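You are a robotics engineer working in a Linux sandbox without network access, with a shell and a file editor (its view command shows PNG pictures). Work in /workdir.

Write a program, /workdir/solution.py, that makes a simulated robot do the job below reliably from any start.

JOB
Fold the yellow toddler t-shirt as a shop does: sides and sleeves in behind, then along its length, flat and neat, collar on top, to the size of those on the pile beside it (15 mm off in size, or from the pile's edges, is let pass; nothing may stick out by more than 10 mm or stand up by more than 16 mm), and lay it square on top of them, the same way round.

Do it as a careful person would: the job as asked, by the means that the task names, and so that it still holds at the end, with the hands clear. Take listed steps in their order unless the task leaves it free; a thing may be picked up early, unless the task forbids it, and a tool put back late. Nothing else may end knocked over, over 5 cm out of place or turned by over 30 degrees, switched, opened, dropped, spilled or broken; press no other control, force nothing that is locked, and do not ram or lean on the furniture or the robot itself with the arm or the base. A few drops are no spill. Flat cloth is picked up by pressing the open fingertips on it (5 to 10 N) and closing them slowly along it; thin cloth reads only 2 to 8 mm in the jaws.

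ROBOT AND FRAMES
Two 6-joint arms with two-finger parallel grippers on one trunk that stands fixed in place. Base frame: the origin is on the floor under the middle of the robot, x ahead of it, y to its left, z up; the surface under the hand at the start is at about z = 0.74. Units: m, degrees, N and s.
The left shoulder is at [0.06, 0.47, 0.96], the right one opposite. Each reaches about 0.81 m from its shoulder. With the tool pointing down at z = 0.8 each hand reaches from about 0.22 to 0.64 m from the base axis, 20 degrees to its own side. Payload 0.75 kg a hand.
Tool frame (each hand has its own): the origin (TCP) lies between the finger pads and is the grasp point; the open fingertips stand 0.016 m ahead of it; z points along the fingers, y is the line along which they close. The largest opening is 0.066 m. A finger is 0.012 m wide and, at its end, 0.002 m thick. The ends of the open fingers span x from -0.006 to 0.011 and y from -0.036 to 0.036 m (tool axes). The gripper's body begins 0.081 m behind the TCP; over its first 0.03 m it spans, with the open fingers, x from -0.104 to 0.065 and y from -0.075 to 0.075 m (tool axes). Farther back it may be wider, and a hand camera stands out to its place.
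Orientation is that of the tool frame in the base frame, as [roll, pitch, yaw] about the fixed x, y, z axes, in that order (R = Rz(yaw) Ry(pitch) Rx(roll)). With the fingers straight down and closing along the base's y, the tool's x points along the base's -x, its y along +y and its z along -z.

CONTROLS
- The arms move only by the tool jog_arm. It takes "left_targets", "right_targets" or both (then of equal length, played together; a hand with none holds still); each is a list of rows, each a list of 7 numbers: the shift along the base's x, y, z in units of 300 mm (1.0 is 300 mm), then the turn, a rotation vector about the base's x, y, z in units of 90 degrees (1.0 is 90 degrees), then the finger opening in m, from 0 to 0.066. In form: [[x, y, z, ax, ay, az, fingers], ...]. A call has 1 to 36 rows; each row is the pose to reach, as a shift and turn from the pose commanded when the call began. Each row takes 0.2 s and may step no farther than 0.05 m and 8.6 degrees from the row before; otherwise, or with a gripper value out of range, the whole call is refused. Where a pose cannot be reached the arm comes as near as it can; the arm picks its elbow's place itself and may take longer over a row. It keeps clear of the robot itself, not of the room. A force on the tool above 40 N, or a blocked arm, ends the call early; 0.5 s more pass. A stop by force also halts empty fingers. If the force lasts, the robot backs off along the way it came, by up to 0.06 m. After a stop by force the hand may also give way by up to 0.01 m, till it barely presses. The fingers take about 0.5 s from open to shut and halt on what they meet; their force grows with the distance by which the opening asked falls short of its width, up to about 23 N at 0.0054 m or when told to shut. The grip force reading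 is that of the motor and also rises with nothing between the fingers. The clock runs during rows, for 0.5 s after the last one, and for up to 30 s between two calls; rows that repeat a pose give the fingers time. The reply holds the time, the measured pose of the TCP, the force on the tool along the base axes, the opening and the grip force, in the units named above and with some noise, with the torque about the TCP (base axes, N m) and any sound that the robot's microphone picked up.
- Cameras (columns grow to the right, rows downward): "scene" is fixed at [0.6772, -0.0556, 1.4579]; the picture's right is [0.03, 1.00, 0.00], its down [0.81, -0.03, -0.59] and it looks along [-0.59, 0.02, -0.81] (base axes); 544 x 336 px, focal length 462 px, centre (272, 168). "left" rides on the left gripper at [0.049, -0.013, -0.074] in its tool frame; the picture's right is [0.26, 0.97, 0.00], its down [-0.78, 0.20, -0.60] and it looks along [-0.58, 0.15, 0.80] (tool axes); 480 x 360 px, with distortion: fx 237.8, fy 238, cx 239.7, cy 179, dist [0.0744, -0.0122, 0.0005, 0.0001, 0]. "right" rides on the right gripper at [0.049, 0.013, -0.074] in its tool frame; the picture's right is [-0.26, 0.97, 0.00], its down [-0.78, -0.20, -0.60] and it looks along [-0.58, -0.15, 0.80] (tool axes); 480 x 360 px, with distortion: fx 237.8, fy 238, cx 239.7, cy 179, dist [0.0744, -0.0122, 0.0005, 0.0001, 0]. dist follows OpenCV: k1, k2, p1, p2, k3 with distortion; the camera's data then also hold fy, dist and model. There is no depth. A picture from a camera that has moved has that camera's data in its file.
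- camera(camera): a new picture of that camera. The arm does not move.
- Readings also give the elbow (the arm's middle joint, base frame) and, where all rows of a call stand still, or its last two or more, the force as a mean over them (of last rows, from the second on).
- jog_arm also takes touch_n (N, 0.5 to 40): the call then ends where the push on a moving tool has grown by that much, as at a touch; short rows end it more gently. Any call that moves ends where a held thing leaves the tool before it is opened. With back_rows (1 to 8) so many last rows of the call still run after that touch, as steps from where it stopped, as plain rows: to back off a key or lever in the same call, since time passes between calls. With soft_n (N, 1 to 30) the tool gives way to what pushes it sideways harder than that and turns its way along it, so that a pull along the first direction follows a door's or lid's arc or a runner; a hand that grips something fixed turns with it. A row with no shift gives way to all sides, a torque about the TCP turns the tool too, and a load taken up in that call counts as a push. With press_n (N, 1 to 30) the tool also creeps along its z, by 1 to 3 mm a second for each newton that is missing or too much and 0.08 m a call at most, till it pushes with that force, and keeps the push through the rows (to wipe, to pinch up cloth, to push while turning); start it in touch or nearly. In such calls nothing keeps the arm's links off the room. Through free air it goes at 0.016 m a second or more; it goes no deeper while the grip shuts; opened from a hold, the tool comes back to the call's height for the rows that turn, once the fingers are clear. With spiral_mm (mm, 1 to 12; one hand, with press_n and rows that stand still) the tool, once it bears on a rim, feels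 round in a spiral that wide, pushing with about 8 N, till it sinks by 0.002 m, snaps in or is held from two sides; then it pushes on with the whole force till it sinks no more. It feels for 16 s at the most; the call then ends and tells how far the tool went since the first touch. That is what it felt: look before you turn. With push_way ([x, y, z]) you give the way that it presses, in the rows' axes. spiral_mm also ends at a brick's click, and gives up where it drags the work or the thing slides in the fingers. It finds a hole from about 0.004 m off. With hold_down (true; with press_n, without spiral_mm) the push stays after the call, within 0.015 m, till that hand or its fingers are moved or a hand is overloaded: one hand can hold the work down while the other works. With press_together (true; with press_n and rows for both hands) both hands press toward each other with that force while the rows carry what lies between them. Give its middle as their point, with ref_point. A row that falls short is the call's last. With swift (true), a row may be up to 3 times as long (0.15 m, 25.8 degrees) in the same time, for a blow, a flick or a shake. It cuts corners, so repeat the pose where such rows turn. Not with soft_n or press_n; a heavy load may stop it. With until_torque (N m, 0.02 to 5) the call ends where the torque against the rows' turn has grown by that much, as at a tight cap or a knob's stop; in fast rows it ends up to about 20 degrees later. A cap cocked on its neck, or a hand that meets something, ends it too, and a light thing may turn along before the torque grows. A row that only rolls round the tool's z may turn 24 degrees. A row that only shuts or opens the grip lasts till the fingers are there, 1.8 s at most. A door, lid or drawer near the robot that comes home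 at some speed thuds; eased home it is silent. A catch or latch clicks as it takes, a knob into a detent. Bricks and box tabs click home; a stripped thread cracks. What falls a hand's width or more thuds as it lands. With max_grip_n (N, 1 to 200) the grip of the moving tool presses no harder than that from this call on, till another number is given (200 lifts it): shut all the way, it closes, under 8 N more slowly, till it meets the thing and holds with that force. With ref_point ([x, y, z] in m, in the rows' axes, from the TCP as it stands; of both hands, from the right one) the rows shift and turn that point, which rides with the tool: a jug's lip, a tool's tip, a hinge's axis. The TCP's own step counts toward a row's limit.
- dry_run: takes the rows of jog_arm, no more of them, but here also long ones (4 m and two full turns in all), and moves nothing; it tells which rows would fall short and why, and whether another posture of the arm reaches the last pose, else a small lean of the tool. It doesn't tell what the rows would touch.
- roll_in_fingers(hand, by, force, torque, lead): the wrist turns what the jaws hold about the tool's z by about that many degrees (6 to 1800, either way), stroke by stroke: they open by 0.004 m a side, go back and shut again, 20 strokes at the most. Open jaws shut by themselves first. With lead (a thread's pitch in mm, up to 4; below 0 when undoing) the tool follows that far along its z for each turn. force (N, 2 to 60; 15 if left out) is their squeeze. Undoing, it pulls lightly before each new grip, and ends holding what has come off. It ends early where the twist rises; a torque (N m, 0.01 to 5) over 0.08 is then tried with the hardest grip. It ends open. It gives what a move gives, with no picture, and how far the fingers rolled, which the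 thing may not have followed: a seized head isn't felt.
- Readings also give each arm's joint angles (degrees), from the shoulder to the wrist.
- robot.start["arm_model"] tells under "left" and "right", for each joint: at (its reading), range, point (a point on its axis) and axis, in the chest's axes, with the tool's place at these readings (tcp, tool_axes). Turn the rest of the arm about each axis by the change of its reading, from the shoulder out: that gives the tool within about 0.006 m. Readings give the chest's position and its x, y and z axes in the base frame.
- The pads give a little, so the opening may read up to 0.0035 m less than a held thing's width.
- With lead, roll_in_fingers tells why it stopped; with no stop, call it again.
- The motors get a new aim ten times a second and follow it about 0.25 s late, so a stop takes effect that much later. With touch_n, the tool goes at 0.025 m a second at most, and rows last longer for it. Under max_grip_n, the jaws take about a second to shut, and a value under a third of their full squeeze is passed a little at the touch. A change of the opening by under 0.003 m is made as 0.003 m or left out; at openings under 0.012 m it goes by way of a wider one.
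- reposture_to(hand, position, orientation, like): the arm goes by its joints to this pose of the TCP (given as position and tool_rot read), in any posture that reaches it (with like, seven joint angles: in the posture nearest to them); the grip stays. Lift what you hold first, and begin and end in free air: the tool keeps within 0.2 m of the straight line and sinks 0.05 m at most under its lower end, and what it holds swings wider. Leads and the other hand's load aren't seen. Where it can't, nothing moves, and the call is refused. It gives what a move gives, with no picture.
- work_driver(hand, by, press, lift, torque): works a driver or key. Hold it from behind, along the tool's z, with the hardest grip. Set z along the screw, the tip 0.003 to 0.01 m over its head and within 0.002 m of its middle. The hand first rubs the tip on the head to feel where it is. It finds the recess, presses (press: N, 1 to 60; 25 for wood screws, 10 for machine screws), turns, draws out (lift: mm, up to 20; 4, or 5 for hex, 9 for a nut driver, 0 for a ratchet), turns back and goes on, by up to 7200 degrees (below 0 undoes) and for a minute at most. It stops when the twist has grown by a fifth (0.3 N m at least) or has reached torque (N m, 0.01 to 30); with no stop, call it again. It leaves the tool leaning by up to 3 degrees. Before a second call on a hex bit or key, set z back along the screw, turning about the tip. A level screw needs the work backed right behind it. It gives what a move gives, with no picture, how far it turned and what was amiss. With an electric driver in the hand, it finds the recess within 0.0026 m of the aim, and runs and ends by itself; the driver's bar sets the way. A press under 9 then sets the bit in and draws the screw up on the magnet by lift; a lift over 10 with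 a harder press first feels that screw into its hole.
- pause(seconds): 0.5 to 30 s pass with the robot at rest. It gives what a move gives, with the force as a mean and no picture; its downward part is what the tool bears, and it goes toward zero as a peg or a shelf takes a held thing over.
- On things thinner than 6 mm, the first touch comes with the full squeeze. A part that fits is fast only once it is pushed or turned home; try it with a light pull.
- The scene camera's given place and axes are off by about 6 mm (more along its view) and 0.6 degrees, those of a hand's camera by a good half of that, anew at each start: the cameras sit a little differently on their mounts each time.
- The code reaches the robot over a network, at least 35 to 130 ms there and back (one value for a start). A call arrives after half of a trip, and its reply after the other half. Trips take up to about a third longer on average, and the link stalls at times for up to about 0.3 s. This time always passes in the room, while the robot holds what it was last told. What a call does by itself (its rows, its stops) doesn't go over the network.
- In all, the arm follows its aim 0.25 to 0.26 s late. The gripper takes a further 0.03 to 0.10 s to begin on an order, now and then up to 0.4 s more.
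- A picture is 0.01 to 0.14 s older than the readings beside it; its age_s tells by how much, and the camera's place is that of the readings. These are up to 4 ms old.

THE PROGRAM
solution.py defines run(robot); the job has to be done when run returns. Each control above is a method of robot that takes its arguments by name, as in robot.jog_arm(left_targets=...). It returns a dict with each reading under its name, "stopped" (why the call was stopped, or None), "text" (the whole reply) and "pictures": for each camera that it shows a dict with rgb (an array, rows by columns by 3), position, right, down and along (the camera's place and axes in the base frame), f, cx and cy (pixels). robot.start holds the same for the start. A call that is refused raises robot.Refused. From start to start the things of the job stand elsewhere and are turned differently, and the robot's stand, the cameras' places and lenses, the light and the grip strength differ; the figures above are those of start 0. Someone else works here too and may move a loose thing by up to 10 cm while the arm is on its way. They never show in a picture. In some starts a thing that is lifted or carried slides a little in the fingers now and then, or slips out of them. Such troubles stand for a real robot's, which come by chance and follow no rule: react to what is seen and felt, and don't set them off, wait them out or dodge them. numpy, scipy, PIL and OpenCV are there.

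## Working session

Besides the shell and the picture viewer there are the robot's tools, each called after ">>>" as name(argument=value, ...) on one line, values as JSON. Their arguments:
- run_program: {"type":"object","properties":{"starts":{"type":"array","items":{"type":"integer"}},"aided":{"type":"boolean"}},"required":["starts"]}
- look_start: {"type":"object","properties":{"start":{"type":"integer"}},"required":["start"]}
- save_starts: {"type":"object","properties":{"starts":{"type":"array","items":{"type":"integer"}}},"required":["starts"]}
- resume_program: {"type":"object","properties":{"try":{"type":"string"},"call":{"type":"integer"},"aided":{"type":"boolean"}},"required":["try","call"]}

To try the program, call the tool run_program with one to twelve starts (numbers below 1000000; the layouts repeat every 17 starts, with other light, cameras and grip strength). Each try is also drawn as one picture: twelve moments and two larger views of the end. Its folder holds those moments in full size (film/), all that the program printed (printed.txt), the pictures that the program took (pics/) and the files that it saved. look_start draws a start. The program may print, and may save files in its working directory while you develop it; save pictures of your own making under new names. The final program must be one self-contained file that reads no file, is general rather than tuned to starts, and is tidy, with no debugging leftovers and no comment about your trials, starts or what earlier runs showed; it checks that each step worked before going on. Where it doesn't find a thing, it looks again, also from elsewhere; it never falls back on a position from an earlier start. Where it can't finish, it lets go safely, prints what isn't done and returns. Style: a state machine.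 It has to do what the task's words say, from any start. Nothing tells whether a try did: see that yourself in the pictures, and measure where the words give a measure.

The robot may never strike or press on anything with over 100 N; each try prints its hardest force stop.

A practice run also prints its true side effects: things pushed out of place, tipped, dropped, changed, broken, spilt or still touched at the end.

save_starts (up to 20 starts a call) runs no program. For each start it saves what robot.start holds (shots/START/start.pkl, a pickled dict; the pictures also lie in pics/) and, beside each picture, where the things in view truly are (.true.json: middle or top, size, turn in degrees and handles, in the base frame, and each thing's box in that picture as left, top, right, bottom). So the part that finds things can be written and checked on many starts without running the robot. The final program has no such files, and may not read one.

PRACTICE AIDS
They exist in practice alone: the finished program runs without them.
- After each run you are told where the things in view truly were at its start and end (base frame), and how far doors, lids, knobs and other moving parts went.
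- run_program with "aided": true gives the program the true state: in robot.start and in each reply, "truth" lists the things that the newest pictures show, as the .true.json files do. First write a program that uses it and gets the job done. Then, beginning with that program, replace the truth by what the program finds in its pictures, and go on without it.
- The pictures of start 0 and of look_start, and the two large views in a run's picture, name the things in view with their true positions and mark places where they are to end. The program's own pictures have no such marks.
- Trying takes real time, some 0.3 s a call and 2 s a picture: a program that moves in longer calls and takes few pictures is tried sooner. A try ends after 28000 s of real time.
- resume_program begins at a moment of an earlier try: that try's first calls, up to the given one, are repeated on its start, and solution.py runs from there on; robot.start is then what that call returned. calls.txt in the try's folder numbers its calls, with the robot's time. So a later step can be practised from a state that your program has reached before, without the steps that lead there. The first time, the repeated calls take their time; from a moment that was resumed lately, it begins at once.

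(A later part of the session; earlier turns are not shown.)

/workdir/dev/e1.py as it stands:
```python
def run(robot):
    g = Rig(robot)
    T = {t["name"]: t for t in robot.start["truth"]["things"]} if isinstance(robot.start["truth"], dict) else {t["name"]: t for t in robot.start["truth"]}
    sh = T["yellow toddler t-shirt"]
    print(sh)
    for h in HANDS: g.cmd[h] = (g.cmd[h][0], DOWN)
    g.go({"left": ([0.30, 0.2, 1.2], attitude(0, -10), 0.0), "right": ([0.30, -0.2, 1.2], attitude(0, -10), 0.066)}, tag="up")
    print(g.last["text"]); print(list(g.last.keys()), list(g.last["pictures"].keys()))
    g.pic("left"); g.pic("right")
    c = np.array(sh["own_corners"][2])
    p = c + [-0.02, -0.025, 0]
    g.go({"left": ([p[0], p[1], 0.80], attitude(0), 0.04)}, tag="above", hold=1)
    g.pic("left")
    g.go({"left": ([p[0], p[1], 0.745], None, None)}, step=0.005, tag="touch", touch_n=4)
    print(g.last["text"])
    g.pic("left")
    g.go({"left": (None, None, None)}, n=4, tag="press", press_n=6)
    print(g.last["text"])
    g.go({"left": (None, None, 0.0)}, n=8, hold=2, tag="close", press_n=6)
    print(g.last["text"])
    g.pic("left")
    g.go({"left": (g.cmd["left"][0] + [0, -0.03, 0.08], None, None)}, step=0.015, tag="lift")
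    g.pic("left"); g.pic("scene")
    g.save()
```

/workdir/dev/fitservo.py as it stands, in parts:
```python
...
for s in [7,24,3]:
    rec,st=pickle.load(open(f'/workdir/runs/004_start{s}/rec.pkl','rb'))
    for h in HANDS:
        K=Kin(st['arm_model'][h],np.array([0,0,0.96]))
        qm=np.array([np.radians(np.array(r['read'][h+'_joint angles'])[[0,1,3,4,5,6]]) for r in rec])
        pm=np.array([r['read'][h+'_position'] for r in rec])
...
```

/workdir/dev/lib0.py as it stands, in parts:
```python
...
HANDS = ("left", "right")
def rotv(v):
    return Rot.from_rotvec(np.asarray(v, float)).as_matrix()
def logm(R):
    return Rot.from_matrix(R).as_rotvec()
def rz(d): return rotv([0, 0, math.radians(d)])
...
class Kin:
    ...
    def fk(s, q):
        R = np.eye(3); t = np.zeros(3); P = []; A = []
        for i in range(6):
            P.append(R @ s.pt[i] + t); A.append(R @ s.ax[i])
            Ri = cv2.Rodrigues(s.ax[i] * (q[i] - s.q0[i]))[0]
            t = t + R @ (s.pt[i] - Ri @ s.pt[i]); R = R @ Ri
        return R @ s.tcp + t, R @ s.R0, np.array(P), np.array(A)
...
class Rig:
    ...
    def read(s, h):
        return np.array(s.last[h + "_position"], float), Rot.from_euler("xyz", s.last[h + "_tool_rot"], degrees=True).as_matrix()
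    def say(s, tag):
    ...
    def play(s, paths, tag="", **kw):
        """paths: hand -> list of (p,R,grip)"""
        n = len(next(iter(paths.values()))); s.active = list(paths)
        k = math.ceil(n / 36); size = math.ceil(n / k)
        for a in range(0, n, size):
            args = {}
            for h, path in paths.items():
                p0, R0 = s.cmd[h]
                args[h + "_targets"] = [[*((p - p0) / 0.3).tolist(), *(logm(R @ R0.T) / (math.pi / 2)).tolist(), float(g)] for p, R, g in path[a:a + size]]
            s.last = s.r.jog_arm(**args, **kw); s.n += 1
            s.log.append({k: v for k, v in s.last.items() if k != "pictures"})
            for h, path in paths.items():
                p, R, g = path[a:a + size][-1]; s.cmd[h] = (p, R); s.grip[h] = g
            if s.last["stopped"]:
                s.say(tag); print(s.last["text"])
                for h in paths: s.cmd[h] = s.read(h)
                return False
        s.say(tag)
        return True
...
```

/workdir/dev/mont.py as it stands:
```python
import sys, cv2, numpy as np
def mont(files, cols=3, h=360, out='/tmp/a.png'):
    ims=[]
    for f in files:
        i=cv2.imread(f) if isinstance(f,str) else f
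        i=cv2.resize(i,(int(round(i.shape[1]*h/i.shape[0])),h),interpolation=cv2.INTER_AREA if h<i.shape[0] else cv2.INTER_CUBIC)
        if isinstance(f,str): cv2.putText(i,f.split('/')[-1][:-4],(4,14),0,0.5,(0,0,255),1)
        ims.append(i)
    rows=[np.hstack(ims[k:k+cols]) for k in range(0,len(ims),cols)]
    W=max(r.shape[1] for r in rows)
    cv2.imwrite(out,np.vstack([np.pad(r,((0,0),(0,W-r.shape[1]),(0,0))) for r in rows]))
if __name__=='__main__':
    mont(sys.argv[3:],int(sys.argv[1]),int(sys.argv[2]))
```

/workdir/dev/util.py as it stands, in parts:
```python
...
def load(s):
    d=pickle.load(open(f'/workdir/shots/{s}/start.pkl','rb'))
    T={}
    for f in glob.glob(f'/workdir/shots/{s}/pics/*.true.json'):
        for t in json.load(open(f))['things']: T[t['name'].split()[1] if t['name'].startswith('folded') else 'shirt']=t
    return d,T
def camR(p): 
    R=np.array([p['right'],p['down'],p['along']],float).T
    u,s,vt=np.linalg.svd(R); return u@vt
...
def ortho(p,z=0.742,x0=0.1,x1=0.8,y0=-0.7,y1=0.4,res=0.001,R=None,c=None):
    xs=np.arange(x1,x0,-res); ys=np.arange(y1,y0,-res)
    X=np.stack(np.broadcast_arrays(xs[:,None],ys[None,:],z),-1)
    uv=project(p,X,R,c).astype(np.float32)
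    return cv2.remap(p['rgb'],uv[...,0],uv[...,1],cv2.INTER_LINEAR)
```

```bash
cd /workdir/dev; cat > fitcam.py <<'E'
from lib0 import *
from util import camR, project, ortho
from scipy.optimize import least_squares
import scipy.ndimage as ndi
np.set_printoptions(precision=2,suppress=True,linewidth=200)
def rays(p,uv):
    K=np.array([[p['f'],0,p['cx']],[0,p.get('fy',p['f']),p['cy']],[0,0,1]])
    n=cv2.undistortPointsIter(uv.reshape(-1,1,2).astype(float),K,np.array(p.get('dist',np.zeros(5)),float),None,None,(3,30,1e-9)).reshape(-1,2)
    return np.c_[n,np.ones(len(n))]
def edge_points(p):
    im=cv2.GaussianBlur(p['rgb'].astype(np.float32),(0,0),0.7); R,G,B=im[...,0],im[...,1],im[...,2]
    y=(G-B)/(R+1)
    m=(y>0.27)&(G>0.55*R)&(R>80)&(G<R)
    lab,n=ndi.label(m); sz=ndi.sum(m,lab,range(1,n+1)); m=np.isin(lab,1+np.nonzero(sz>300)[0]); m=ndi.binary_fill_holes(m)
    cs,_=cv2.findContours(m.astype(np.uint8),cv2.RETR_EXTERNAL,cv2.CHAIN_APPROX_NONE)
    pts=np.concatenate([c[:,0] for c in cs]).astype(float)
    sm=cv2.GaussianBlur(m.astype(np.float32),(0,0),2); gy,gx=np.gradient(sm)
    i=pts.astype(int); nrm=-np.c_[gx[i[:,1],i[:,0]],gy[i[:,1],i[:,0]]]; nrm/=np.linalg.norm(nrm,axis=1)[:,None]+1e-9
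    t=np.arange(-4,5.1,0.5); S=pts[:,None]+t[None,:,None]*nrm[:,None]
    samp=lambda a: ndi.map_coordinates(a,[S[...,1],S[...,0]],order=1,mode='nearest')
    Y=samp(G-B); Bb=samp(B)
    ok=(Bb[:,-4:].min(1)>Bb[:,:3].mean(1)+15)&(S[...,0].min(1)>1)&(S[...,0].max(1)<im.shape[1]-2)&(S[...,1].min(1)>1)&(S[...,1].max(1)<im.shape[0]-2)
    lo,hi=Y[:,-3:].mean(1),Y[:,:3].mean(1); f=np.clip((Y-lo[:,None])/(hi-lo+1e-6)[:,None],0,1)
    off=-4.25+0.5*f.sum(1)
    return (pts+off[:,None]*nrm)[ok]
# half outline (along, across)
H0=np.array([[0,0],[0,0.1505],[0.12,0.15],[0.238,0.149],[0.225,0.19],[0.305,0.236],[0.345,0.18],[0.372,0.125],[0.392,0.065],[0.405,0.05],[0.391,0.027],[0.386,0]])
def poly(H): return np.vstack([H,H[-2:0:-1]*[1,-1]])
def sdist(P,V):
    A=V; D=np.roll(V,-1,0)-V; d=P[:,None]-A[None]
    t=np.clip((d*D).sum(-1)/(D*D).sum(-1),0,1); r=d-t[...,None]*D; n=np.linalg.norm(r,axis=-1); k=n.argmin(1); i=np.arange(len(P))
    return n[i,k]*np.sign(D[k,0]*d[i,k,1]-D[k,1]*d[i,k,0])
def frame(T):
    c=np.array(T['own_corners'])[:,:2]; o=(c[0]+c[1])/2; u=((c[2]+c[3])/2-o)/0.306+(np.array(T['neck'][:2])-o)/0.385; v=(c[1]-c[0])+(c[2]-c[3]); u=u/2+np.array([v[1],-v[0]])/0.76*2; u/=np.linalg.norm(u)
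    return o,np.array([u,[-u[1],u[0]]])
def back(v,x):
    R=rotv(x[3:])@v['R']; c=v['tcp']+rotv(x[3:])@(v['c']-v['tcp'])+x[:3]
    d=v['rays']@R.T; t=(0.743-c[2])/d[:,2]; P=c+d*t[:,None]
    return (P[:,:2]-v['o'])@v['A'].T, t
def res(v,x,H):
    P,t=back(v,x); return np.r_[sdist(P,poly(H))/t*238/3, x[:3]/0.02,x[3:]/0.1]
if __name__=='__main__':
    V=[]
    for s in [7,24,3]:
        rec,st=pickle.load(open(f'/workdir/runs/004_start{s}/rec.pkl','rb'))
        tr=st['truth']['things'] if isinstance(st['truth'],dict) else st['truth']
        o,A=frame([t for t in tr if 'yellow' in t['name']][0])
        for h in HANDS:
            for r in rec:
                if 'pics' not in r: continue
                p=r['pics'][h]; e=edge_points(p)[::3]
                v=dict(s=s,h=h,R=camR(p),c=np.array(p['position']),tcp=np.array(r['read'][h+'_position']),rays=rays(p,e),o=o,A=A,q=np.array(r['read'][h+'_joint angles'])[[0,1,3,4,5,6]],x=np.zeros(6),read=r['read'],model=st['arm_model'][h],pic=p,cmd=r['cmd'][h])
                P,t=back(v,v['x']); k=(np.abs(sdist(P,poly(H0)))<0.06)&(t>0); v['rays']=v['rays'][k]
                if k.sum()>60: V.append(v)
    H=H0.copy()
    for it in range(4):
        for v in V:
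            for fs in ([3,0.5] if it==0 else [0.3]):
                r=least_squares(lambda x:res(v,x,H),v['x'],loss='soft_l1' if fs>1 else 'cauchy',f_scale=fs,x_scale=0.01); v['x']=r.x
            v['rms']=np.median(np.abs(r.fun[:-6]))*3; v['sd']=np.sqrt(np.diag(np.linalg.inv(r.jac.T@r.jac)))/3
        P=np.vstack([back(v,v['x'])[0] for v in V if v['rms']<1])[::2]
        def hh(z):
            G=z.reshape(-1,2).copy(); G[0]=0; G[1]=[0,0.1505]; G[-1]=[0.386,0]; return G
        H=hh(least_squares(lambda z:np.r_[sdist(P,poly(hh(z))),(z-H.ravel())*1],H.ravel(),loss='cauchy',f_scale=0.001).x)
    print((H*1000).round(1).tolist())
    pickle.dump((V,H),open('cam.pkl','wb'))
    im=np.full((900,1000,3),255,np.uint8)
    for q in P: cv2.circle(im,(int(500-q[1]*2000),int(860-q[0]*2000)),1,(0,0,0),-1)
    cv2.polylines(im,[np.array([(int(500-q[1]*2000),int(860-q[0]*2000)) for q in poly(H)])],True,(0,0,255),1); cv2.imwrite('/tmp/a.png',im)
    for v in V:
        if v['s']==3: print(v['s'],v['h'][0],len(v['rays']),round(v['rms'],2),(v['x'][:3]*1000).round(0),np.degrees(v['x'][3:]).round(1),'sd',(v['sd'][:3]*1000).round(1),v['q'].round(0))
E
time python3 fitcam.py
```

```text
[[0.0, 0.0], [0.0, 150.5], [120.0, 149.8], [238.9, 149.7], [222.9, 187.5], [304.5, 238.9], [317.3, 225.5], [356.1, 154.9], [395.2, 60.9], [406.3, 49.6], [399.4, 36.4], [386.0, 0.0]]
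3 l 170 0.23 [ 1. -4.  9.] [-1.3  0.4  1.9] sd [1.8 1.2 1.4] [ 21. -15.  98.  15.  87. -52.]
3 l 141 0.19 [12.  1.  7.] [-1.2  0.6  1.4] sd [1.4 0.7 2. ] [ -1.  30.  50.  26. 106. -64.]
3 l 123 0.11 [11. -3.  3.] [-1.9  1.1  1.8] sd [1.8 1.6 2.4] [ 17.   1.  84.  12.  79. -49.]
3 l 171 0.15 [ 0. -1. 10.] [-0.8  0.1  1.7] sd [2.  1.2 1.6] [ 15.  -4.  82.  14. 108. -30.]
3 l 107 0.15 [ 7. -2.  9.] [-1.1  0.6  1.9] sd [4.4 2.6 6.9] [  6.  21.  51.  26. 104. -52.]
3 l 184 0.17 [ 7.  1. -2.] [-1.   1.1  2.5] sd [0.8 0.8 0.6] [49. 18. 88.  1. 71. 39.]
3 l 149 0.25 [ 9.  2. -3.] [-1.3  1.3  3. ] sd [1.1 0.6 0.2] [54. 33. 78. -2. 51. 52.]
3 l 113 0.2 [2. 2. 6.] [-1.3  1.1  1.6] sd [2.8 1.8 1.5] [53. 33. 59. -4. 98. 68.]
3 l 151 0.2 [ 8.  0. -2.] [-1.3  0.9  2.9] sd [0.6 0.5 0.6] [ 48.  13. 104.  -7.  49.  26.]
3 l 128 0.15 [ 7. -4. -2.] [-1.3  0.8  2.8] sd [3.7 1.9 0.9] [ 52.  31.  64. -12.  84. -34.]
3 l 114 0.16 [ 8. -1.  2.] [-1.   0.9  2. ] sd [4.1 2.2 2.3] [11. 29. 61. 22. 98. 37.]
3 l 126 0.2 [ 5. -0.  8.] [-1.8  0.4  1.9] sd [2.1 1.  2. ] [ 17. -14. 103.   8.  75. -42.]
3 l 140 0.1 [ 8. -1.  3.] [-1.6  0.7  2.2] sd [2.  0.7 2.3] [ 13.  -6. 100.  19.  82. -25.]
3 l 138 0.15 [ 8. -0.  5.] [-1.4  0.5  2.4] sd [1.2 0.4 1.5] [ 12.  15.  87.  14.  81. -46.]
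3 l 171 0.21 [ 6. -1.  8.] [-1.2  0.6  2.3] sd [1.2 0.4 0.9] [ 11.   2. 101.  23.  79. -60.]
3 l 152 0.22 [ 2.  8. -3.] [-2.8 -0.3  0.6] sd [2.7 2.5 0.9] [ 42.  58.  15.   4. 101.  54.]
3 l 167 0.22 [10. -2. -2.] [-1.2  1.2  2.7] sd [0.8 0.8 0.3] [48. 32. 69.  2. 66.  8.]
3 l 163 0.17 [4. 2. 0.] [-0.9  1.1  1.8] sd [1.9 1.8 0.9] [ 55.  30.  40.   2. 103.  61.]
3 l 152 0.15 [ 4.  1. -3.] [-1.4 -0.4  2. ] sd [2.5 1.1 2.7] [33. 36. 67. 14. 80. 59.]
3 l 214 0.44 [-1.  4.  0.] [-1.   1.1  2.6] sd [0.9 1.1 0.6] [57. 27. 64.  9. 84. 73.]
3 r 212 0.23 [4. 4. 6.] [-2.8 -3.5  4.1] sd [1.  0.6 0.6] [56. 13. 89. -2. 72. -0.]
3 r 274 0.33 [2. 8. 7.] [-2.9 -3.2  3.3] sd [1.3 0.7 0.5] [ 62.  35.  51. -16. 101. -15.]
3 r 162 0.2 [ 9.  0. -2.] [-2.6 -3.1  3. ] sd [1.1 1.2 0.8] [42. 32. 56. 11. 86. 20.]
3 r 122 0.13 [12.  2.  5.] [-2.  -2.4  3.1] sd [2.5 1.1 3. ] [58. 30. 56. -8. 98. 28.]
3 r 140 0.22 [ 5. -1.  1.] [-2.5 -3.4  3.4] sd [2.1 1.6 0.5] [ 47.  33.  65.  18.  69. -41.]
3 r 120 0.16 [10.  0.  1.] [-3.  -1.1  2.2] sd [1.5 1.1 2.6] [ 10.  36.  34.  16. 113. -68.]
3 r 169 0.15 [ 5. -3.  4.] [-4.  -1.9  3.9] sd [1.7 0.7 1.6] [ 14.  -4. 106.  20.  64. -58.]
3 r 141 0.12 [ 7. -6.  5.] [-3.8 -1.1  3.2] sd [2.2 1.5 2.7] [  3.  -3.  92.  20.  87. -52.]
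3 r 75 0.1 [  6. -10.   7.] [-4.1 -1.   2.4] sd [7.  6.  5.9] [  1. -33. 106.  18.  90. -30.]
3 r 93 0.14 [ 9. -5.  4.] [-3.6 -2.4  2.8] sd [4.4 4.3 3.9] [ 28. -25. 107.   4.  76. -16.]
3 r 141 0.11 [ 8.  1. -2.] [-1.8 -2.9  2.3] sd [1.6 1.1 0.7] [ 53.  50.  24.   6. 114.  49.]
3 r 135 0.26 [2. 1. 1.] [-2.2 -3.7  4.3] sd [1.6 1.3 0.4] [54. 32. 79. 10. 49. -9.]
3 r 126 0.3 [11.  7.  2.] [-3.2 -2.2  3.7] sd [4.3 1.4 2.6] [ 47.  31.  79.  -3.  59. -16.]
3 r 190 0.25 [8. 3. 1.] [-2.3 -3.3  4.4] sd [0.6 0.4 0.4] [56. 25. 85.  2. 59. 18.]
3 r 167 0.27 [11.  2.  1.] [-2.7 -2.   2.5] sd [1.3 1.3 1.4] [ 31.  38.  36.  15. 106. -21.]
3 r 114 0.17 [ 3. -2. 10.] [-4.1 -2.3  2.9] sd [2.5 1.4 1.9] [ 25. -20. 106.   4.  85. -36.]
3 r 124 0.12 [ 9. -6.  2.] [-3.3 -1.3  3.6] sd [2.3 1.4 3.1] [ 12.   2.  92.  17.  86. -29.]
3 r 85 0.16 [ 7. -2. -1.] [-3.2 -1.4  3.2] sd [2.  0.8 3.2] [ 12.  24.  64.  12.  92. -73.]
3 r 113 0.17 [ 7. -4.  2.] [-3.3 -1.4  3.9] sd [1.6 0.6 2.4] [ 13.   4.  96.  18.  83. -71.]
3 r 131 0.11 [11. -0. -1.] [-2.7 -1.   1.6] sd [1.3 1.3 3.5] [ -0.  39.  26.  29. 118. -53.]
real	0m34.349s
user	0m37.802s
sys	0m4.807s
```

View /tmp/a.png

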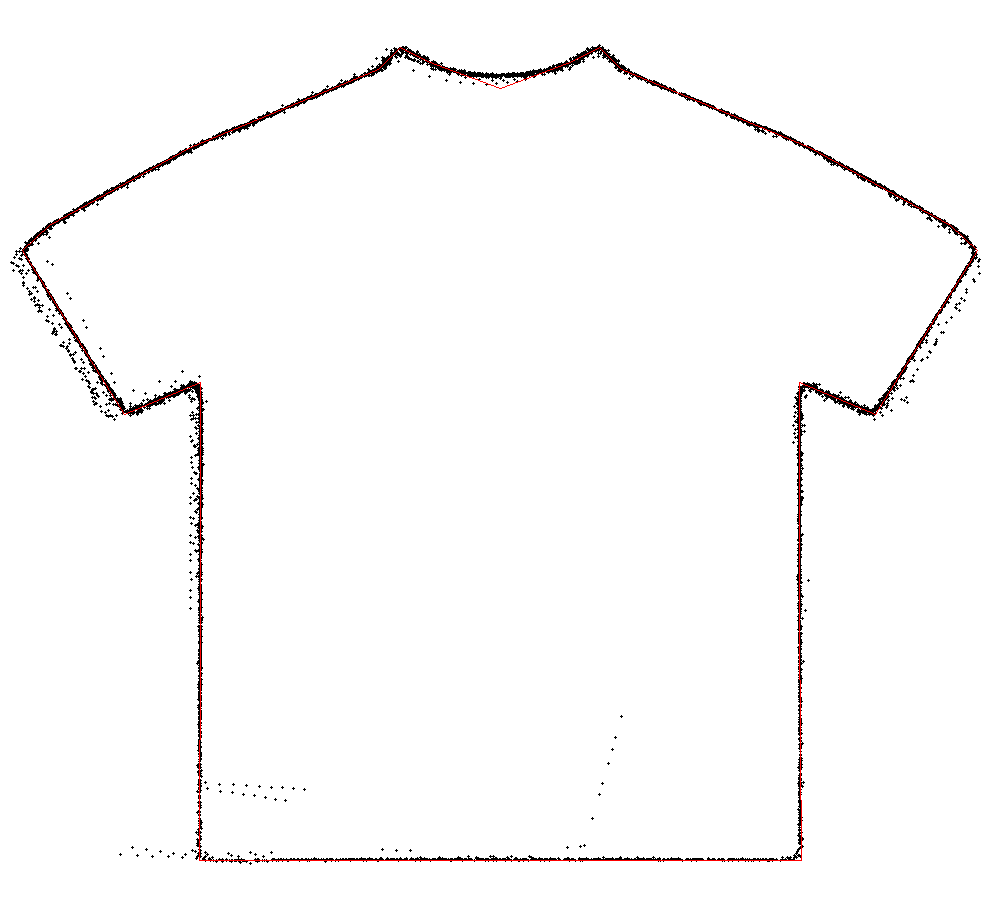

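```bash
cd /workdir/dev; cat > fitoff.py <<'E'
from fitcam import *
V,H=pickle.load(open('cam.pkl','rb'))
H=np.array([[0,0],[0,150.3],[120,149.8],[238.9,149.7],[222.9,187.5],[304.5,238.9],[317.3,225.5],[356.1,154.9],[395.2,60.9],[406.3,49.6],[396,28],[392,0]])/1000
PH=poly(H)
def grav(P,A,R):
    m=[(0.5*(P[1]+P[2]),0.8,1),(0.5*(P[2]+P[4]),0.9,3),(P[4]+0.09*R[:,2],0.8,5)]
    t=np.zeros(6)
    for c,mass,last in m:
        for j in range(last+1): t[j]+=np.cross(c-P[j],[0,0,-9.8*mass])@A[j]
    return t
for s in [7,24,3]:
  VV=[v for v in V if v['s']==s and v['rms']<1]
  for v in VV:
    K=Kin(v['model'],np.array([0,0,0.96])); q=np.radians(v['q']); p,R,P,A=K.fk(q)
    v['J']=np.vstack([np.cross(A,p-P).T,A.T]); v['G']=grav(P,A,R); v['Rt']=R
    v['rays']=v['rays'][::2]
  for mode in ['off','off+flex','off+flex+bl']:
    def pose(v,z):
        w=z[3+(v['h']=='right')*24:][:24]; dq=w[:6].copy()
        if 'flex' in mode: dq+=w[12:18]*v['G']/np.array([1,6,3,0.5,0.5,1])
        if 'bl' in mode: dq+=w[18:24]*np.tanh(v['G']/0.05)*[0,0,0,1,1,0]
        x=v['J']@dq
        wm=v['Rt']@w[9:12]
        return x+np.r_[v['Rt']@w[6:9]-np.cross(wm,v['c']-v['tcp']),wm],x
    def f(z):
        o=[]
        for v in VV:
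            P,t=back(v,pose(v,z)[0]); P=(P-z[:2])@rz(math.degrees(z[2]))[:2,:2]
            o.append(sdist(P,PH)/t*238/3)
        sd=np.r_[np.radians([1,1,1,2,2,2]),[0.002]*3,np.radians([0.3]*3),[0.02]*12]
        return np.concatenate(o+[z[3:27]/sd,z[27:]/sd])
    z=np.zeros(51)
    for fs in [3,0.5]: r=least_squares(f,z,loss='soft_l1',f_scale=fs,x_scale=0.01,max_nfev=8); z=r.x
    print(s,mode,'med px',np.median(np.abs(r.fun))*3,'90%',np.percentile(np.abs(r.fun),90)*3,'shirt',z[:2]*1000,np.degrees(z[2]))
    for k in [3,27]: print('     q',np.degrees(z[k:k+6]),'cam',z[k+6:k+9]*1000,np.degrees(z[k+9:k+12]),'flex',np.degrees(z[k+13:k+17]),'bl',np.degrees(z[k+21:k+23]))
    X=np.array([pose(v,z)[1] for v in VV]); print('     tcp err mean',X[:,:3].mean(0)*1000,'sd',X[:,:3].std(0)*1000)
E
time python3 fitoff.py
```

```text
7 off med px 0.3513985430726031 90% 1.4126702334505865 shirt [-7.43 -0.91] 0.45132827348071664
     q [-1.3  -0.03 -0.16  3.01  1.17 -0.02] cam [-0.65  1.56 -3.23] [-0.16  0.06 -0.01] flex [ 0.  0.  0. -0.] bl [-0.  0.]
     q [-0.06  0.49 -0.58  0.83  0.21  1.35] cam [0.37 0.32 0.01] [ 0.34 -0.34  0.02] flex [0. 0. 0. 0.] bl [0. 0.]
     tcp err mean [-0.71  2.17  1.05] sd [1.59 1.75 2.11]
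7 off+flex med px 0.3211858770785188 90% 1.3209213241409459 shirt [-7.86 -1.15] 0.48160815445205796
     q [-1.28  0.33 -0.34  3.03  1.15 -0.01] cam [-0.24  1.22 -4.92] [-0.2   0.03 -0.01] flex [-0.11  0.11 -0.06 -0.34] bl [-0.  0.]
     q [ 0.06  0.76 -0.63  0.75  0.04  1.4 ] cam [ 0.78  0.4  -2.31] [ 0.36 -0.34  0.02] flex [-0.06  0.12 -0.19 -0.48] bl [0. 0.]
     tcp err mean [-0.42  2.38 -0.62] sd [1.64 2.01 2.35]
7 off+flex+bl med px 0.32514727340472355 90% 1.3004392627615418 shirt [-7.98 -1.39] 0.48446073521919064
     q [-1.28  0.41 -0.46  3.05  1.18  0.  ] cam [-0.15  0.98 -4.85] [-0.24  0.01 -0.01] flex [-0.16  0.16  0.04 -0.16] bl [-0.04 -0.06]
     q [ 0.06  0.7  -0.6   0.75  0.06  1.4 ] cam [ 0.89  0.28 -2.16] [ 0.35 -0.34  0.02] flex [-0.04  0.11 -0.25 -0.49] bl [0.03 0.01]
     tcp err mean [-0.48  2.28 -0.52] sd [1.57 2.02 2.3 ]
24 off med px 0.4655449565751125 90% 1.453314096349089 shirt [-7.63 -1.52] 0.3822842822105692
     q [-1.37  0.01 -0.23  2.95  1.15 -0.51] cam [ 4.98  1.15 -6.58] [ 0.17 -0.1  -0.02] flex [ 0.  0.  0. -0.] bl [0. 0.]
     q [-0.36  0.51 -0.66  0.8   0.29  1.23] cam [ 6.03  0.35 -5.21] [ 0.19 -0.25  0.02] flex [0. 0. 0. 0.] bl [0. 0.]
     tcp err mean [0.34 1.47 1.15] sd [1.76 1.87 2.05]
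24 off+flex med px 0.4016327136987488 90% 1.3533600644791908 shirt [-8.86 -1.77] 0.432621396149533
     q [-1.35  0.45 -0.55  3.01  1.14 -0.49] cam [ 5.88  0.66 -8.85] [ 0.12 -0.16 -0.01] flex [-0.14  0.25  0.   -0.53] bl [0. 0.]
     q [-0.14  0.89 -0.44  0.69  0.08  1.33] cam [ 6.79  0.63 -8.54] [ 0.23 -0.26  0.02] flex [-0.1  -0.07 -0.21 -0.63] bl [0. 0.]
     tcp err mean [ 0.44  1.93 -1.15] sd [1.69 1.71 2.38]
24 off+flex+bl med px 0.403296152175191 90% 1.3592441289915997 shirt [-8.95 -1.77] 0.3946170918052395
     q [-1.32  0.51 -0.56  2.99  1.09 -0.52] cam [ 5.9   0.63 -9.23] [ 0.12 -0.17 -0.01] flex [-0.17  0.28  0.07 -0.71] bl [-0.05  0.04]
     q [-0.12  0.79 -0.41  0.7   0.09  1.37] cam [ 6.84  0.48 -8.31] [ 0.22 -0.24  0.02] flex [-0.07 -0.07 -0.35 -0.58] bl [ 0.07 -0.01]
     tcp err mean [ 0.34  1.81 -1.18] sd [1.56 1.73 2.14]
3 off med px 0.5015294931316474 90% 1.516508554439575 shirt [-7.55 -1.48] 0.07569201808005252
     q [-0.57 -0.08 -0.07  1.76  0.12  1.76] cam [-0.53  1.19  1.76] [-0.15 -0.13 -0.04] flex [ 0. -0.  0.  0.] bl [ 0. -0.]
     q [ 1.18  0.41 -0.13 -3.39 -0.16 -2.18] cam [-1.21  1.94 -6.44] [ 0.24  0.04 -0.04] flex [0. 0. 0. 0.] bl [0. 0.]
     tcp err mean [ 0.38 -1.07 -1.15] sd [1.38 1.79 3.43]
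3 off+flex med px 0.4719431812040922 90% 1.4976394444416996 shirt [-8.37 -1.5 ] 0.15231285563522692
     q [-0.6   0.09 -0.44  1.84  0.25  1.76] cam [0.39 1.26 1.77] [-0.16 -0.23 -0.04] flex [-0.1   0.24  0.17 -0.18] bl [-0.  0.]
     q [ 1.35  0.95  0.16 -3.47 -0.29 -2.13] cam [-0.52  1.89 -9.13] [ 0.24 -0.02 -0.04] flex [-0.18 -0.27 -0.19 -0.43] bl [0. 0.]
     tcp err mean [ 0.55 -0.31 -2.35] sd [1.84 1.95 4.49]
3 off+flex+bl med px 0.4747142118857024 90% 1.5112851342353861 shirt [-8.33 -1.59] 0.1617877975024905
     q [-0.62  0.16 -0.58  1.86  0.26  1.74] cam [0.43 0.98 1.72] [-0.19 -0.24 -0.04] flex [-0.14  0.35  0.39 -0.04] bl [-0.09 -0.05]
     q [ 1.35  0.98  0.15 -3.48 -0.3  -2.14] cam [-0.53  1.9  -9.32] [ 0.25 -0.03 -0.04] flex [-0.19 -0.25 -0.15 -0.4 ] bl [-0.02 -0.02]
     tcp err mean [ 0.63 -0.29 -2.48] sd [1.84 1.95 4.52]
real	0m40.962s
user	0m51.452s
sys	0m0.120s
```

```bash
cd /workdir/dev; cat > fitservo.py <<'E'
from lib0 import *
from scipy.optimize import least_squares
np.set_printoptions(precision=2,suppress=True,linewidth=200)
D=[]
for s in [7,24,3]:
    rec,st=pickle.load(open(f'/workdir/runs/004_start{s}/rec.pkl','rb'))
    for h in HANDS:
        K=Kin(st['arm_model'][h],np.array([0,0,0.96]))
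        seg=0; prev=None; S=np.zeros(6)
        for i,r in enumerate(rec):
            msg=[l[:230] for l in r['read']['text'].split('\n') if ('reach' in l or 'clear' in l or 'row' in l) and h in l]
            if msg: 
                seg+=1
                if s==7: print(i,msg)
            qm=np.radians(np.array(r['read'][h+'_joint angles'])[[0,1,3,4,5,6]])
            p,R,P,A=K.fk(qm); J=np.vstack([np.cross(A,p-P).T,A.T])
            m=[(0.5*(P[1]+P[2]),0.8,1),(0.5*(P[2]+P[4]),0.9,3),(P[4]+0.09*R[:,2],0.8,5)]
            G=np.zeros(6)
            for c,mass,last in m:
                for j in range(last+1): G[j]+=np.cross(c-P[j],[0,0,-9.8*mass])@A[j]
            pm=np.array(r['read'][h+'_position']); Rm=Rot.from_euler('xyz',r['read'][h+'_tool_rot'],degrees=True).as_matrix()
            e=np.r_[pm-r['cmd'][h][0],logm(Rm@r['cmd'][h][1].T)]
            qc=qm-np.linalg.solve(J,e)
            if prev is not None:
                # last bit of the path
                p0,R0=prevc; p1,R1=r['cmd'][h]; dx=np.r_[p1-p0,logm(R1@R0.T)]; big=np.linalg.norm(dx[:3])>0.04
                dq=np.linalg.solve(J,dx)*(0.3 if big else 1)
                D.append(dict(key=(s,h,seg),J=J,G=G,e=e,dq=dq,big=big,msg=bool(msg),F=np.r_[r['read'][h+'_ft_force'],r['read'][h+'_torque']]))
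            prev=qc; prevc=r['cmd'][h]
keys=sorted({d['key'] for d in D}); print(keys)
W=np.array([1,1,1,.2,.2,.2])
def f(z,pr=False):
    g=np.radians(z[:6]); fr=np.radians(np.abs(z[6:12]))+1e-5; out={k:[] for k in keys}; S=np.zeros(6)
    for d in D:
        S=np.clip(S+d['dq'],-fr,fr); d['S']=S
        if not d['msg']: out[d['key']].append((d['e']-d['J']@(g*d['G']-S))*W)
    if pr:
        for k in keys:
            if out[k]: print(k,len(out[k]),np.mean(out[k],0)*1000,np.std(out[k],0)*1000)
    return np.concatenate([(np.array(o)-np.mean(o,0)).ravel() for o in out.values() if o])
r=least_squares(f,np.r_[0,.15,.15,0,0,0,[.4]*6],loss='soft_l1',f_scale=0.002); print(r.x); f(r.x,True)
tau=np.array([d['J'].T@d['F'] for d in D]); S=np.array([d['S'] for d in D])
for j in range(6): print(j,np.corrcoef(tau[:,j],S[:,j])[0,1].round(2),np.polyfit(np.degrees(S[:,j]),tau[:,j],1),tau[:,j].std())
E
python3 fitservo.py
```

```text
29 ['left hand out of reach, approached as far as the arm can: row 10 (row 10: the arm is stretched; short by 0.006 m and 1.0 degrees)']
30 ['left hand out of reach, approached as far as the arm can: row 1 (row 1: the arm is stretched; short by 0.014 m and 0.0 degrees)']
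38 ['right hand out of reach, approached as far as the arm can: row 1 (row 1: the arm is stretched; short by 0.009 m and 0.0 degrees)']
39 ['right hand out of reach, approached as far as the arm can: row 1 (row 1: the arm is stretched; short by 0.003 m and 0.0 degrees)']
[(3, 'left', 0), (3, 'left', 1), (3, 'right', 0), (3, 'right', 1), (7, 'left', 0), (7, 'left', 1), (7, 'left', 2), (7, 'right', 0), (7, 'right', 1), (7, 'right', 2), (24, 'left', 0), (24, 'left', 1), (24, 'left', 2), (24, 'right', 0), (24, 'right', 1)]
[  0.     0.14   0.14   0.66   0.63 -14.03   0.24   0.63   0.46   0.12   0.06   0.31]
(3, 'left', 0) 29 [-0.23  0.25  7.41 -0.07  0.27 -0.6 ] [0.75 0.8  1.43 0.6  0.69 0.52]
(3, 'left', 1) 9 [-2.37 11.51 -4.61  0.78 -0.   -0.63] [1.15 1.05 2.8  0.91 0.72 0.49]
(3, 'right', 0) 37 [ 0.15 -0.12  6.98 -0.11  0.3   0.78] [1.05 1.45 2.82 0.88 1.05 0.68]
(3, 'right', 1) 1 [-11.58  -3.92  10.48   0.15  -0.63   1.08] [0. 0. 0. 0. 0. 0.]
(7, 'left', 0) 28 [ 0.47 -0.58  7.62  0.09  0.35 -0.36] [1.29 0.96 1.53 0.6  0.7  0.67]
(7, 'left', 2) 9 [-2.06 15.17 -4.35 -0.71 -0.84 -4.39] [1.28 1.15 5.34 1.49 1.1  0.59]
(7, 'right', 0) 37 [ 0.78  0.78  6.98 -0.28  0.46  0.56] [1.26 1.29 2.64 0.79 0.83 0.48]
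(24, 'left', 0) 28 [-0.14 -0.25  8.65  0.33  0.74 -0.82] [1.1  0.73 1.36 0.5  0.74 0.64]
(24, 'left', 2) 9 [-2.81 12.73 -0.26 -0.25 -0.8  -3.81] [0.96 0.95 4.78 1.63 1.24 0.59]
(24, 'right', 0) 37 [ 1.35  1.16  6.87 -0.37  0.52  0.37] [0.73 0.98 2.66 0.89 0.76 0.62]
(24, 'right', 1) 1 [-11.04  -2.72   8.7   -0.47   0.43   0.62] [0. 0. 0. 0. 0. 0.]
0 -0.18 [-0.27  0.01] 0.33543373726420844
1 0.32 [0.25 0.09] 0.4482303366438033
2 -0.88 [-2.04  0.07] 1.0445819379328942
3 -0.21 [-0.25 -0.01] 0.13105930217826967
4 0.57 [6.95 0.02] 0.7648877408639811
5 -0.8 [-0.1  0. ] 0.03822754337513539
```

```bash
cd /workdir/dev; cat >> fitservo.py <<'E'
print()
for s in [7,24,3]:
  for h in HANDS:
    DD=[d for d in D if d['key']==(s,h,0) and not d['msg']]
    E=np.array([np.linalg.solve(d['J'],d['e']-[0,0,0.007,0,0,0]) for d in DD]); G=np.array([d['G'] for d in DD]); 
    for name,tau in [('full',np.array([d['J'].T@d['F'] for d in DD])),('force',np.array([d['J'][:3].T@d['F'][:3] for d in DD]))]:
      o=''
      for j in range(6):
        A=np.c_[np.degrees(E[:,j]),G[:,j] if 0<j<5 else 0*G[:,j],np.ones(len(E))]; c=np.linalg.lstsq(A,tau[:,j],rcond=None)[0]
        o+=f" {c[:2]} {(tau[:,j]-A@c).std():.2f}/{tau[:,j].std():.2f}"
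      print(s,h[0],name,o)
E
python3 fitservo.py | tail -12
```

```text
7 l full  [0.4 0. ] 0.32/0.33 [-0.07  0.14] 0.39/0.45 [ 0.86 -1.1 ] 0.72/1.02 [0.29 0.23] 0.14/0.16 [-0.55 -0.67] 0.63/0.67 [0.07 0.  ] 0.02/0.03
7 l force  [0.42 0.  ] 0.31/0.33 [-0.06  0.14] 0.42/0.48 [ 0.88 -1.23] 0.74/1.05 [0.21 0.19] 0.13/0.14 [-0.56 -0.88] 0.65/0.69 [-0.  0.] 0.00/0.00
7 r full  [0.2 0. ] 0.38/0.38 [-0.15  0.05] 0.31/0.33 [0.52 0.16] 0.82/0.98 [ 0.08 -0.08] 0.11/0.12 [-0.25 -1.02] 0.76/0.78 [0.07 0.  ] 0.02/0.03
7 r force  [0.26 0.  ] 0.37/0.38 [-0.17  0.05] 0.30/0.33 [0.53 0.14] 0.82/0.99 [ 0.03 -0.04] 0.11/0.11 [-0.27 -0.99] 0.77/0.80 [-0.  0.] 0.00/0.00
24 l full  [0.07 0.  ] 0.31/0.31 [0.03 0.14] 0.42/0.47 [ 1.48 -0.34] 0.52/1.04 [0.16 0.  ] 0.13/0.14 [-1.47 -0.66] 0.57/0.69 [0.09 0.  ] 0.03/0.05
24 l force  [0.09 0.  ] 0.31/0.31 [0.03 0.15] 0.44/0.50 [ 1.5  -0.41] 0.54/1.07 [ 0.12 -0.02] 0.13/0.13 [-1.5  -0.85] 0.59/0.71 [-0.  0.] 0.00/0.00
24 r full  [0.49 0.  ] 0.30/0.33 [-0.13  0.03] 0.34/0.36 [ 0.14 -0.35] 1.02/1.05 [0.08 0.01] 0.12/0.12 [-0.   -0.74] 0.76/0.76 [0.03 0.  ] 0.03/0.03
24 r force  [0.54 0.  ] 0.29/0.33 [-0.12  0.03] 0.35/0.37 [ 0.14 -0.37] 1.03/1.06 [ 0.03 -0.  ] 0.12/0.12 [-0.   -0.76] 0.76/0.77 [-0.  0.] 0.00/0.00
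3 l full  [0.26 0.  ] 0.32/0.32 [0.17 0.14] 0.32/0.44 [ 0.02 -1.66] 0.84/0.86 [0.32 0.16] 0.13/0.15 [-0.09 -0.59] 0.60/0.62 [0.08 0.  ] 0.03/0.04
3 l force  [0.26 0.  ] 0.31/0.32 [0.18 0.16] 0.34/0.47 [ 0.02 -1.85] 0.86/0.89 [0.19 0.16] 0.12/0.14 [-0.09 -0.79] 0.62/0.64 [-0.  0.] 0.00/0.00
3 r full  [0.26 0.  ] 0.35/0.36 [-0.43  0.07] 0.38/0.49 [ 0.79 -1.71] 0.99/1.19 [0.12 0.12] 0.11/0.11 [ 0.13 -0.93] 0.86/0.86 [0.06 0.  ] 0.03/0.04
3 r force  [0.31 0.  ] 0.36/0.37 [-0.44  0.07] 0.40/0.50 [ 0.8  -1.81] 1.00/1.20 [0.06 0.11] 0.10/0.10 [ 0.11 -0.95] 0.88/0.88 [-0.  0.] 0.00/0.00
```

```bash
cd /workdir/dev; python3 - <<'E'
from lib0 import *
rec,st=pickle.load(open(f'/workdir/runs/004_start7/rec.pkl','rb'))
for h,ii in [('left',[29,30,31]),('right',[37,38,39])]:
    K=Kin(st['arm_model'][h],np.array([0,0,0.96]))
    for i in ii:
        q=np.array(rec[i]['read'][h+'_joint angles'])[[0,1,3,4,5,6]]; p,R,P,A=K.fk(np.radians(q)); print(h,q,np.linalg.norm(P[4]-P[1]), np.linalg.norm(p-P[4]))
for e in [2,8,11,15,20,25,30,35,40]:
    p,R,P,A=K.fk(np.radians([0,40,e,0,90,0])); print(e,np.linalg.norm(P[4]-P[1]).round(4))
# table and platform edges from the scene pictures
from util import *
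from mont import mont
ims=[]
for s in [1,2,3,6,11,14]:
    d,T=load(s); o=ortho(d['pictures']['scene'],x0=0.0,x1=0.9,y0=-0.8,y1=0.5,res=0.0025).copy()
    for x in np.arange(0.1,0.9,0.1): cv2.line(o,(0,int((0.9-x)/0.0025)),(520,int((0.9-x)/0.0025)),(255,0,0),1); cv2.putText(o,f'{x:.1f}',(0,int((0.9-x)/0.0025)),0,0.4,(255,0,0))
    ims.append(o[...,::-1].copy())
mont(ims,3,360)
E
```

```text
left [ 41.8  58.1  15.3   4.8 101.   52.4] 0.6054375886082818 0.19974077765958637
left [ 41.8  58.8  13.7   4.8 101.9  53.1] 0.605679529748572 0.19974077734703818
left [ 41.3  59.7  13.3   4.8 101.7  52.4] 0.6057215683871335 0.19974077765958656
right [ -0.2  38.8  26.8  28.8 117.4 -53.3] 0.600326025654122 0.1997469008726096
right [ -0.2  45.9  13.8  30.5 122.2 -49.5] 0.6057643473895375 0.19974689749345137
right [ -0.2  46.4  12.8  30.7 122.5 -49.3] 0.605860348228191 0.19974689731781095
2 0.604
8 0.6057
11 0.6059
15 0.6056
20 0.6041
25 0.6015
30 0.5978
35 0.5929
40 0.5869
```

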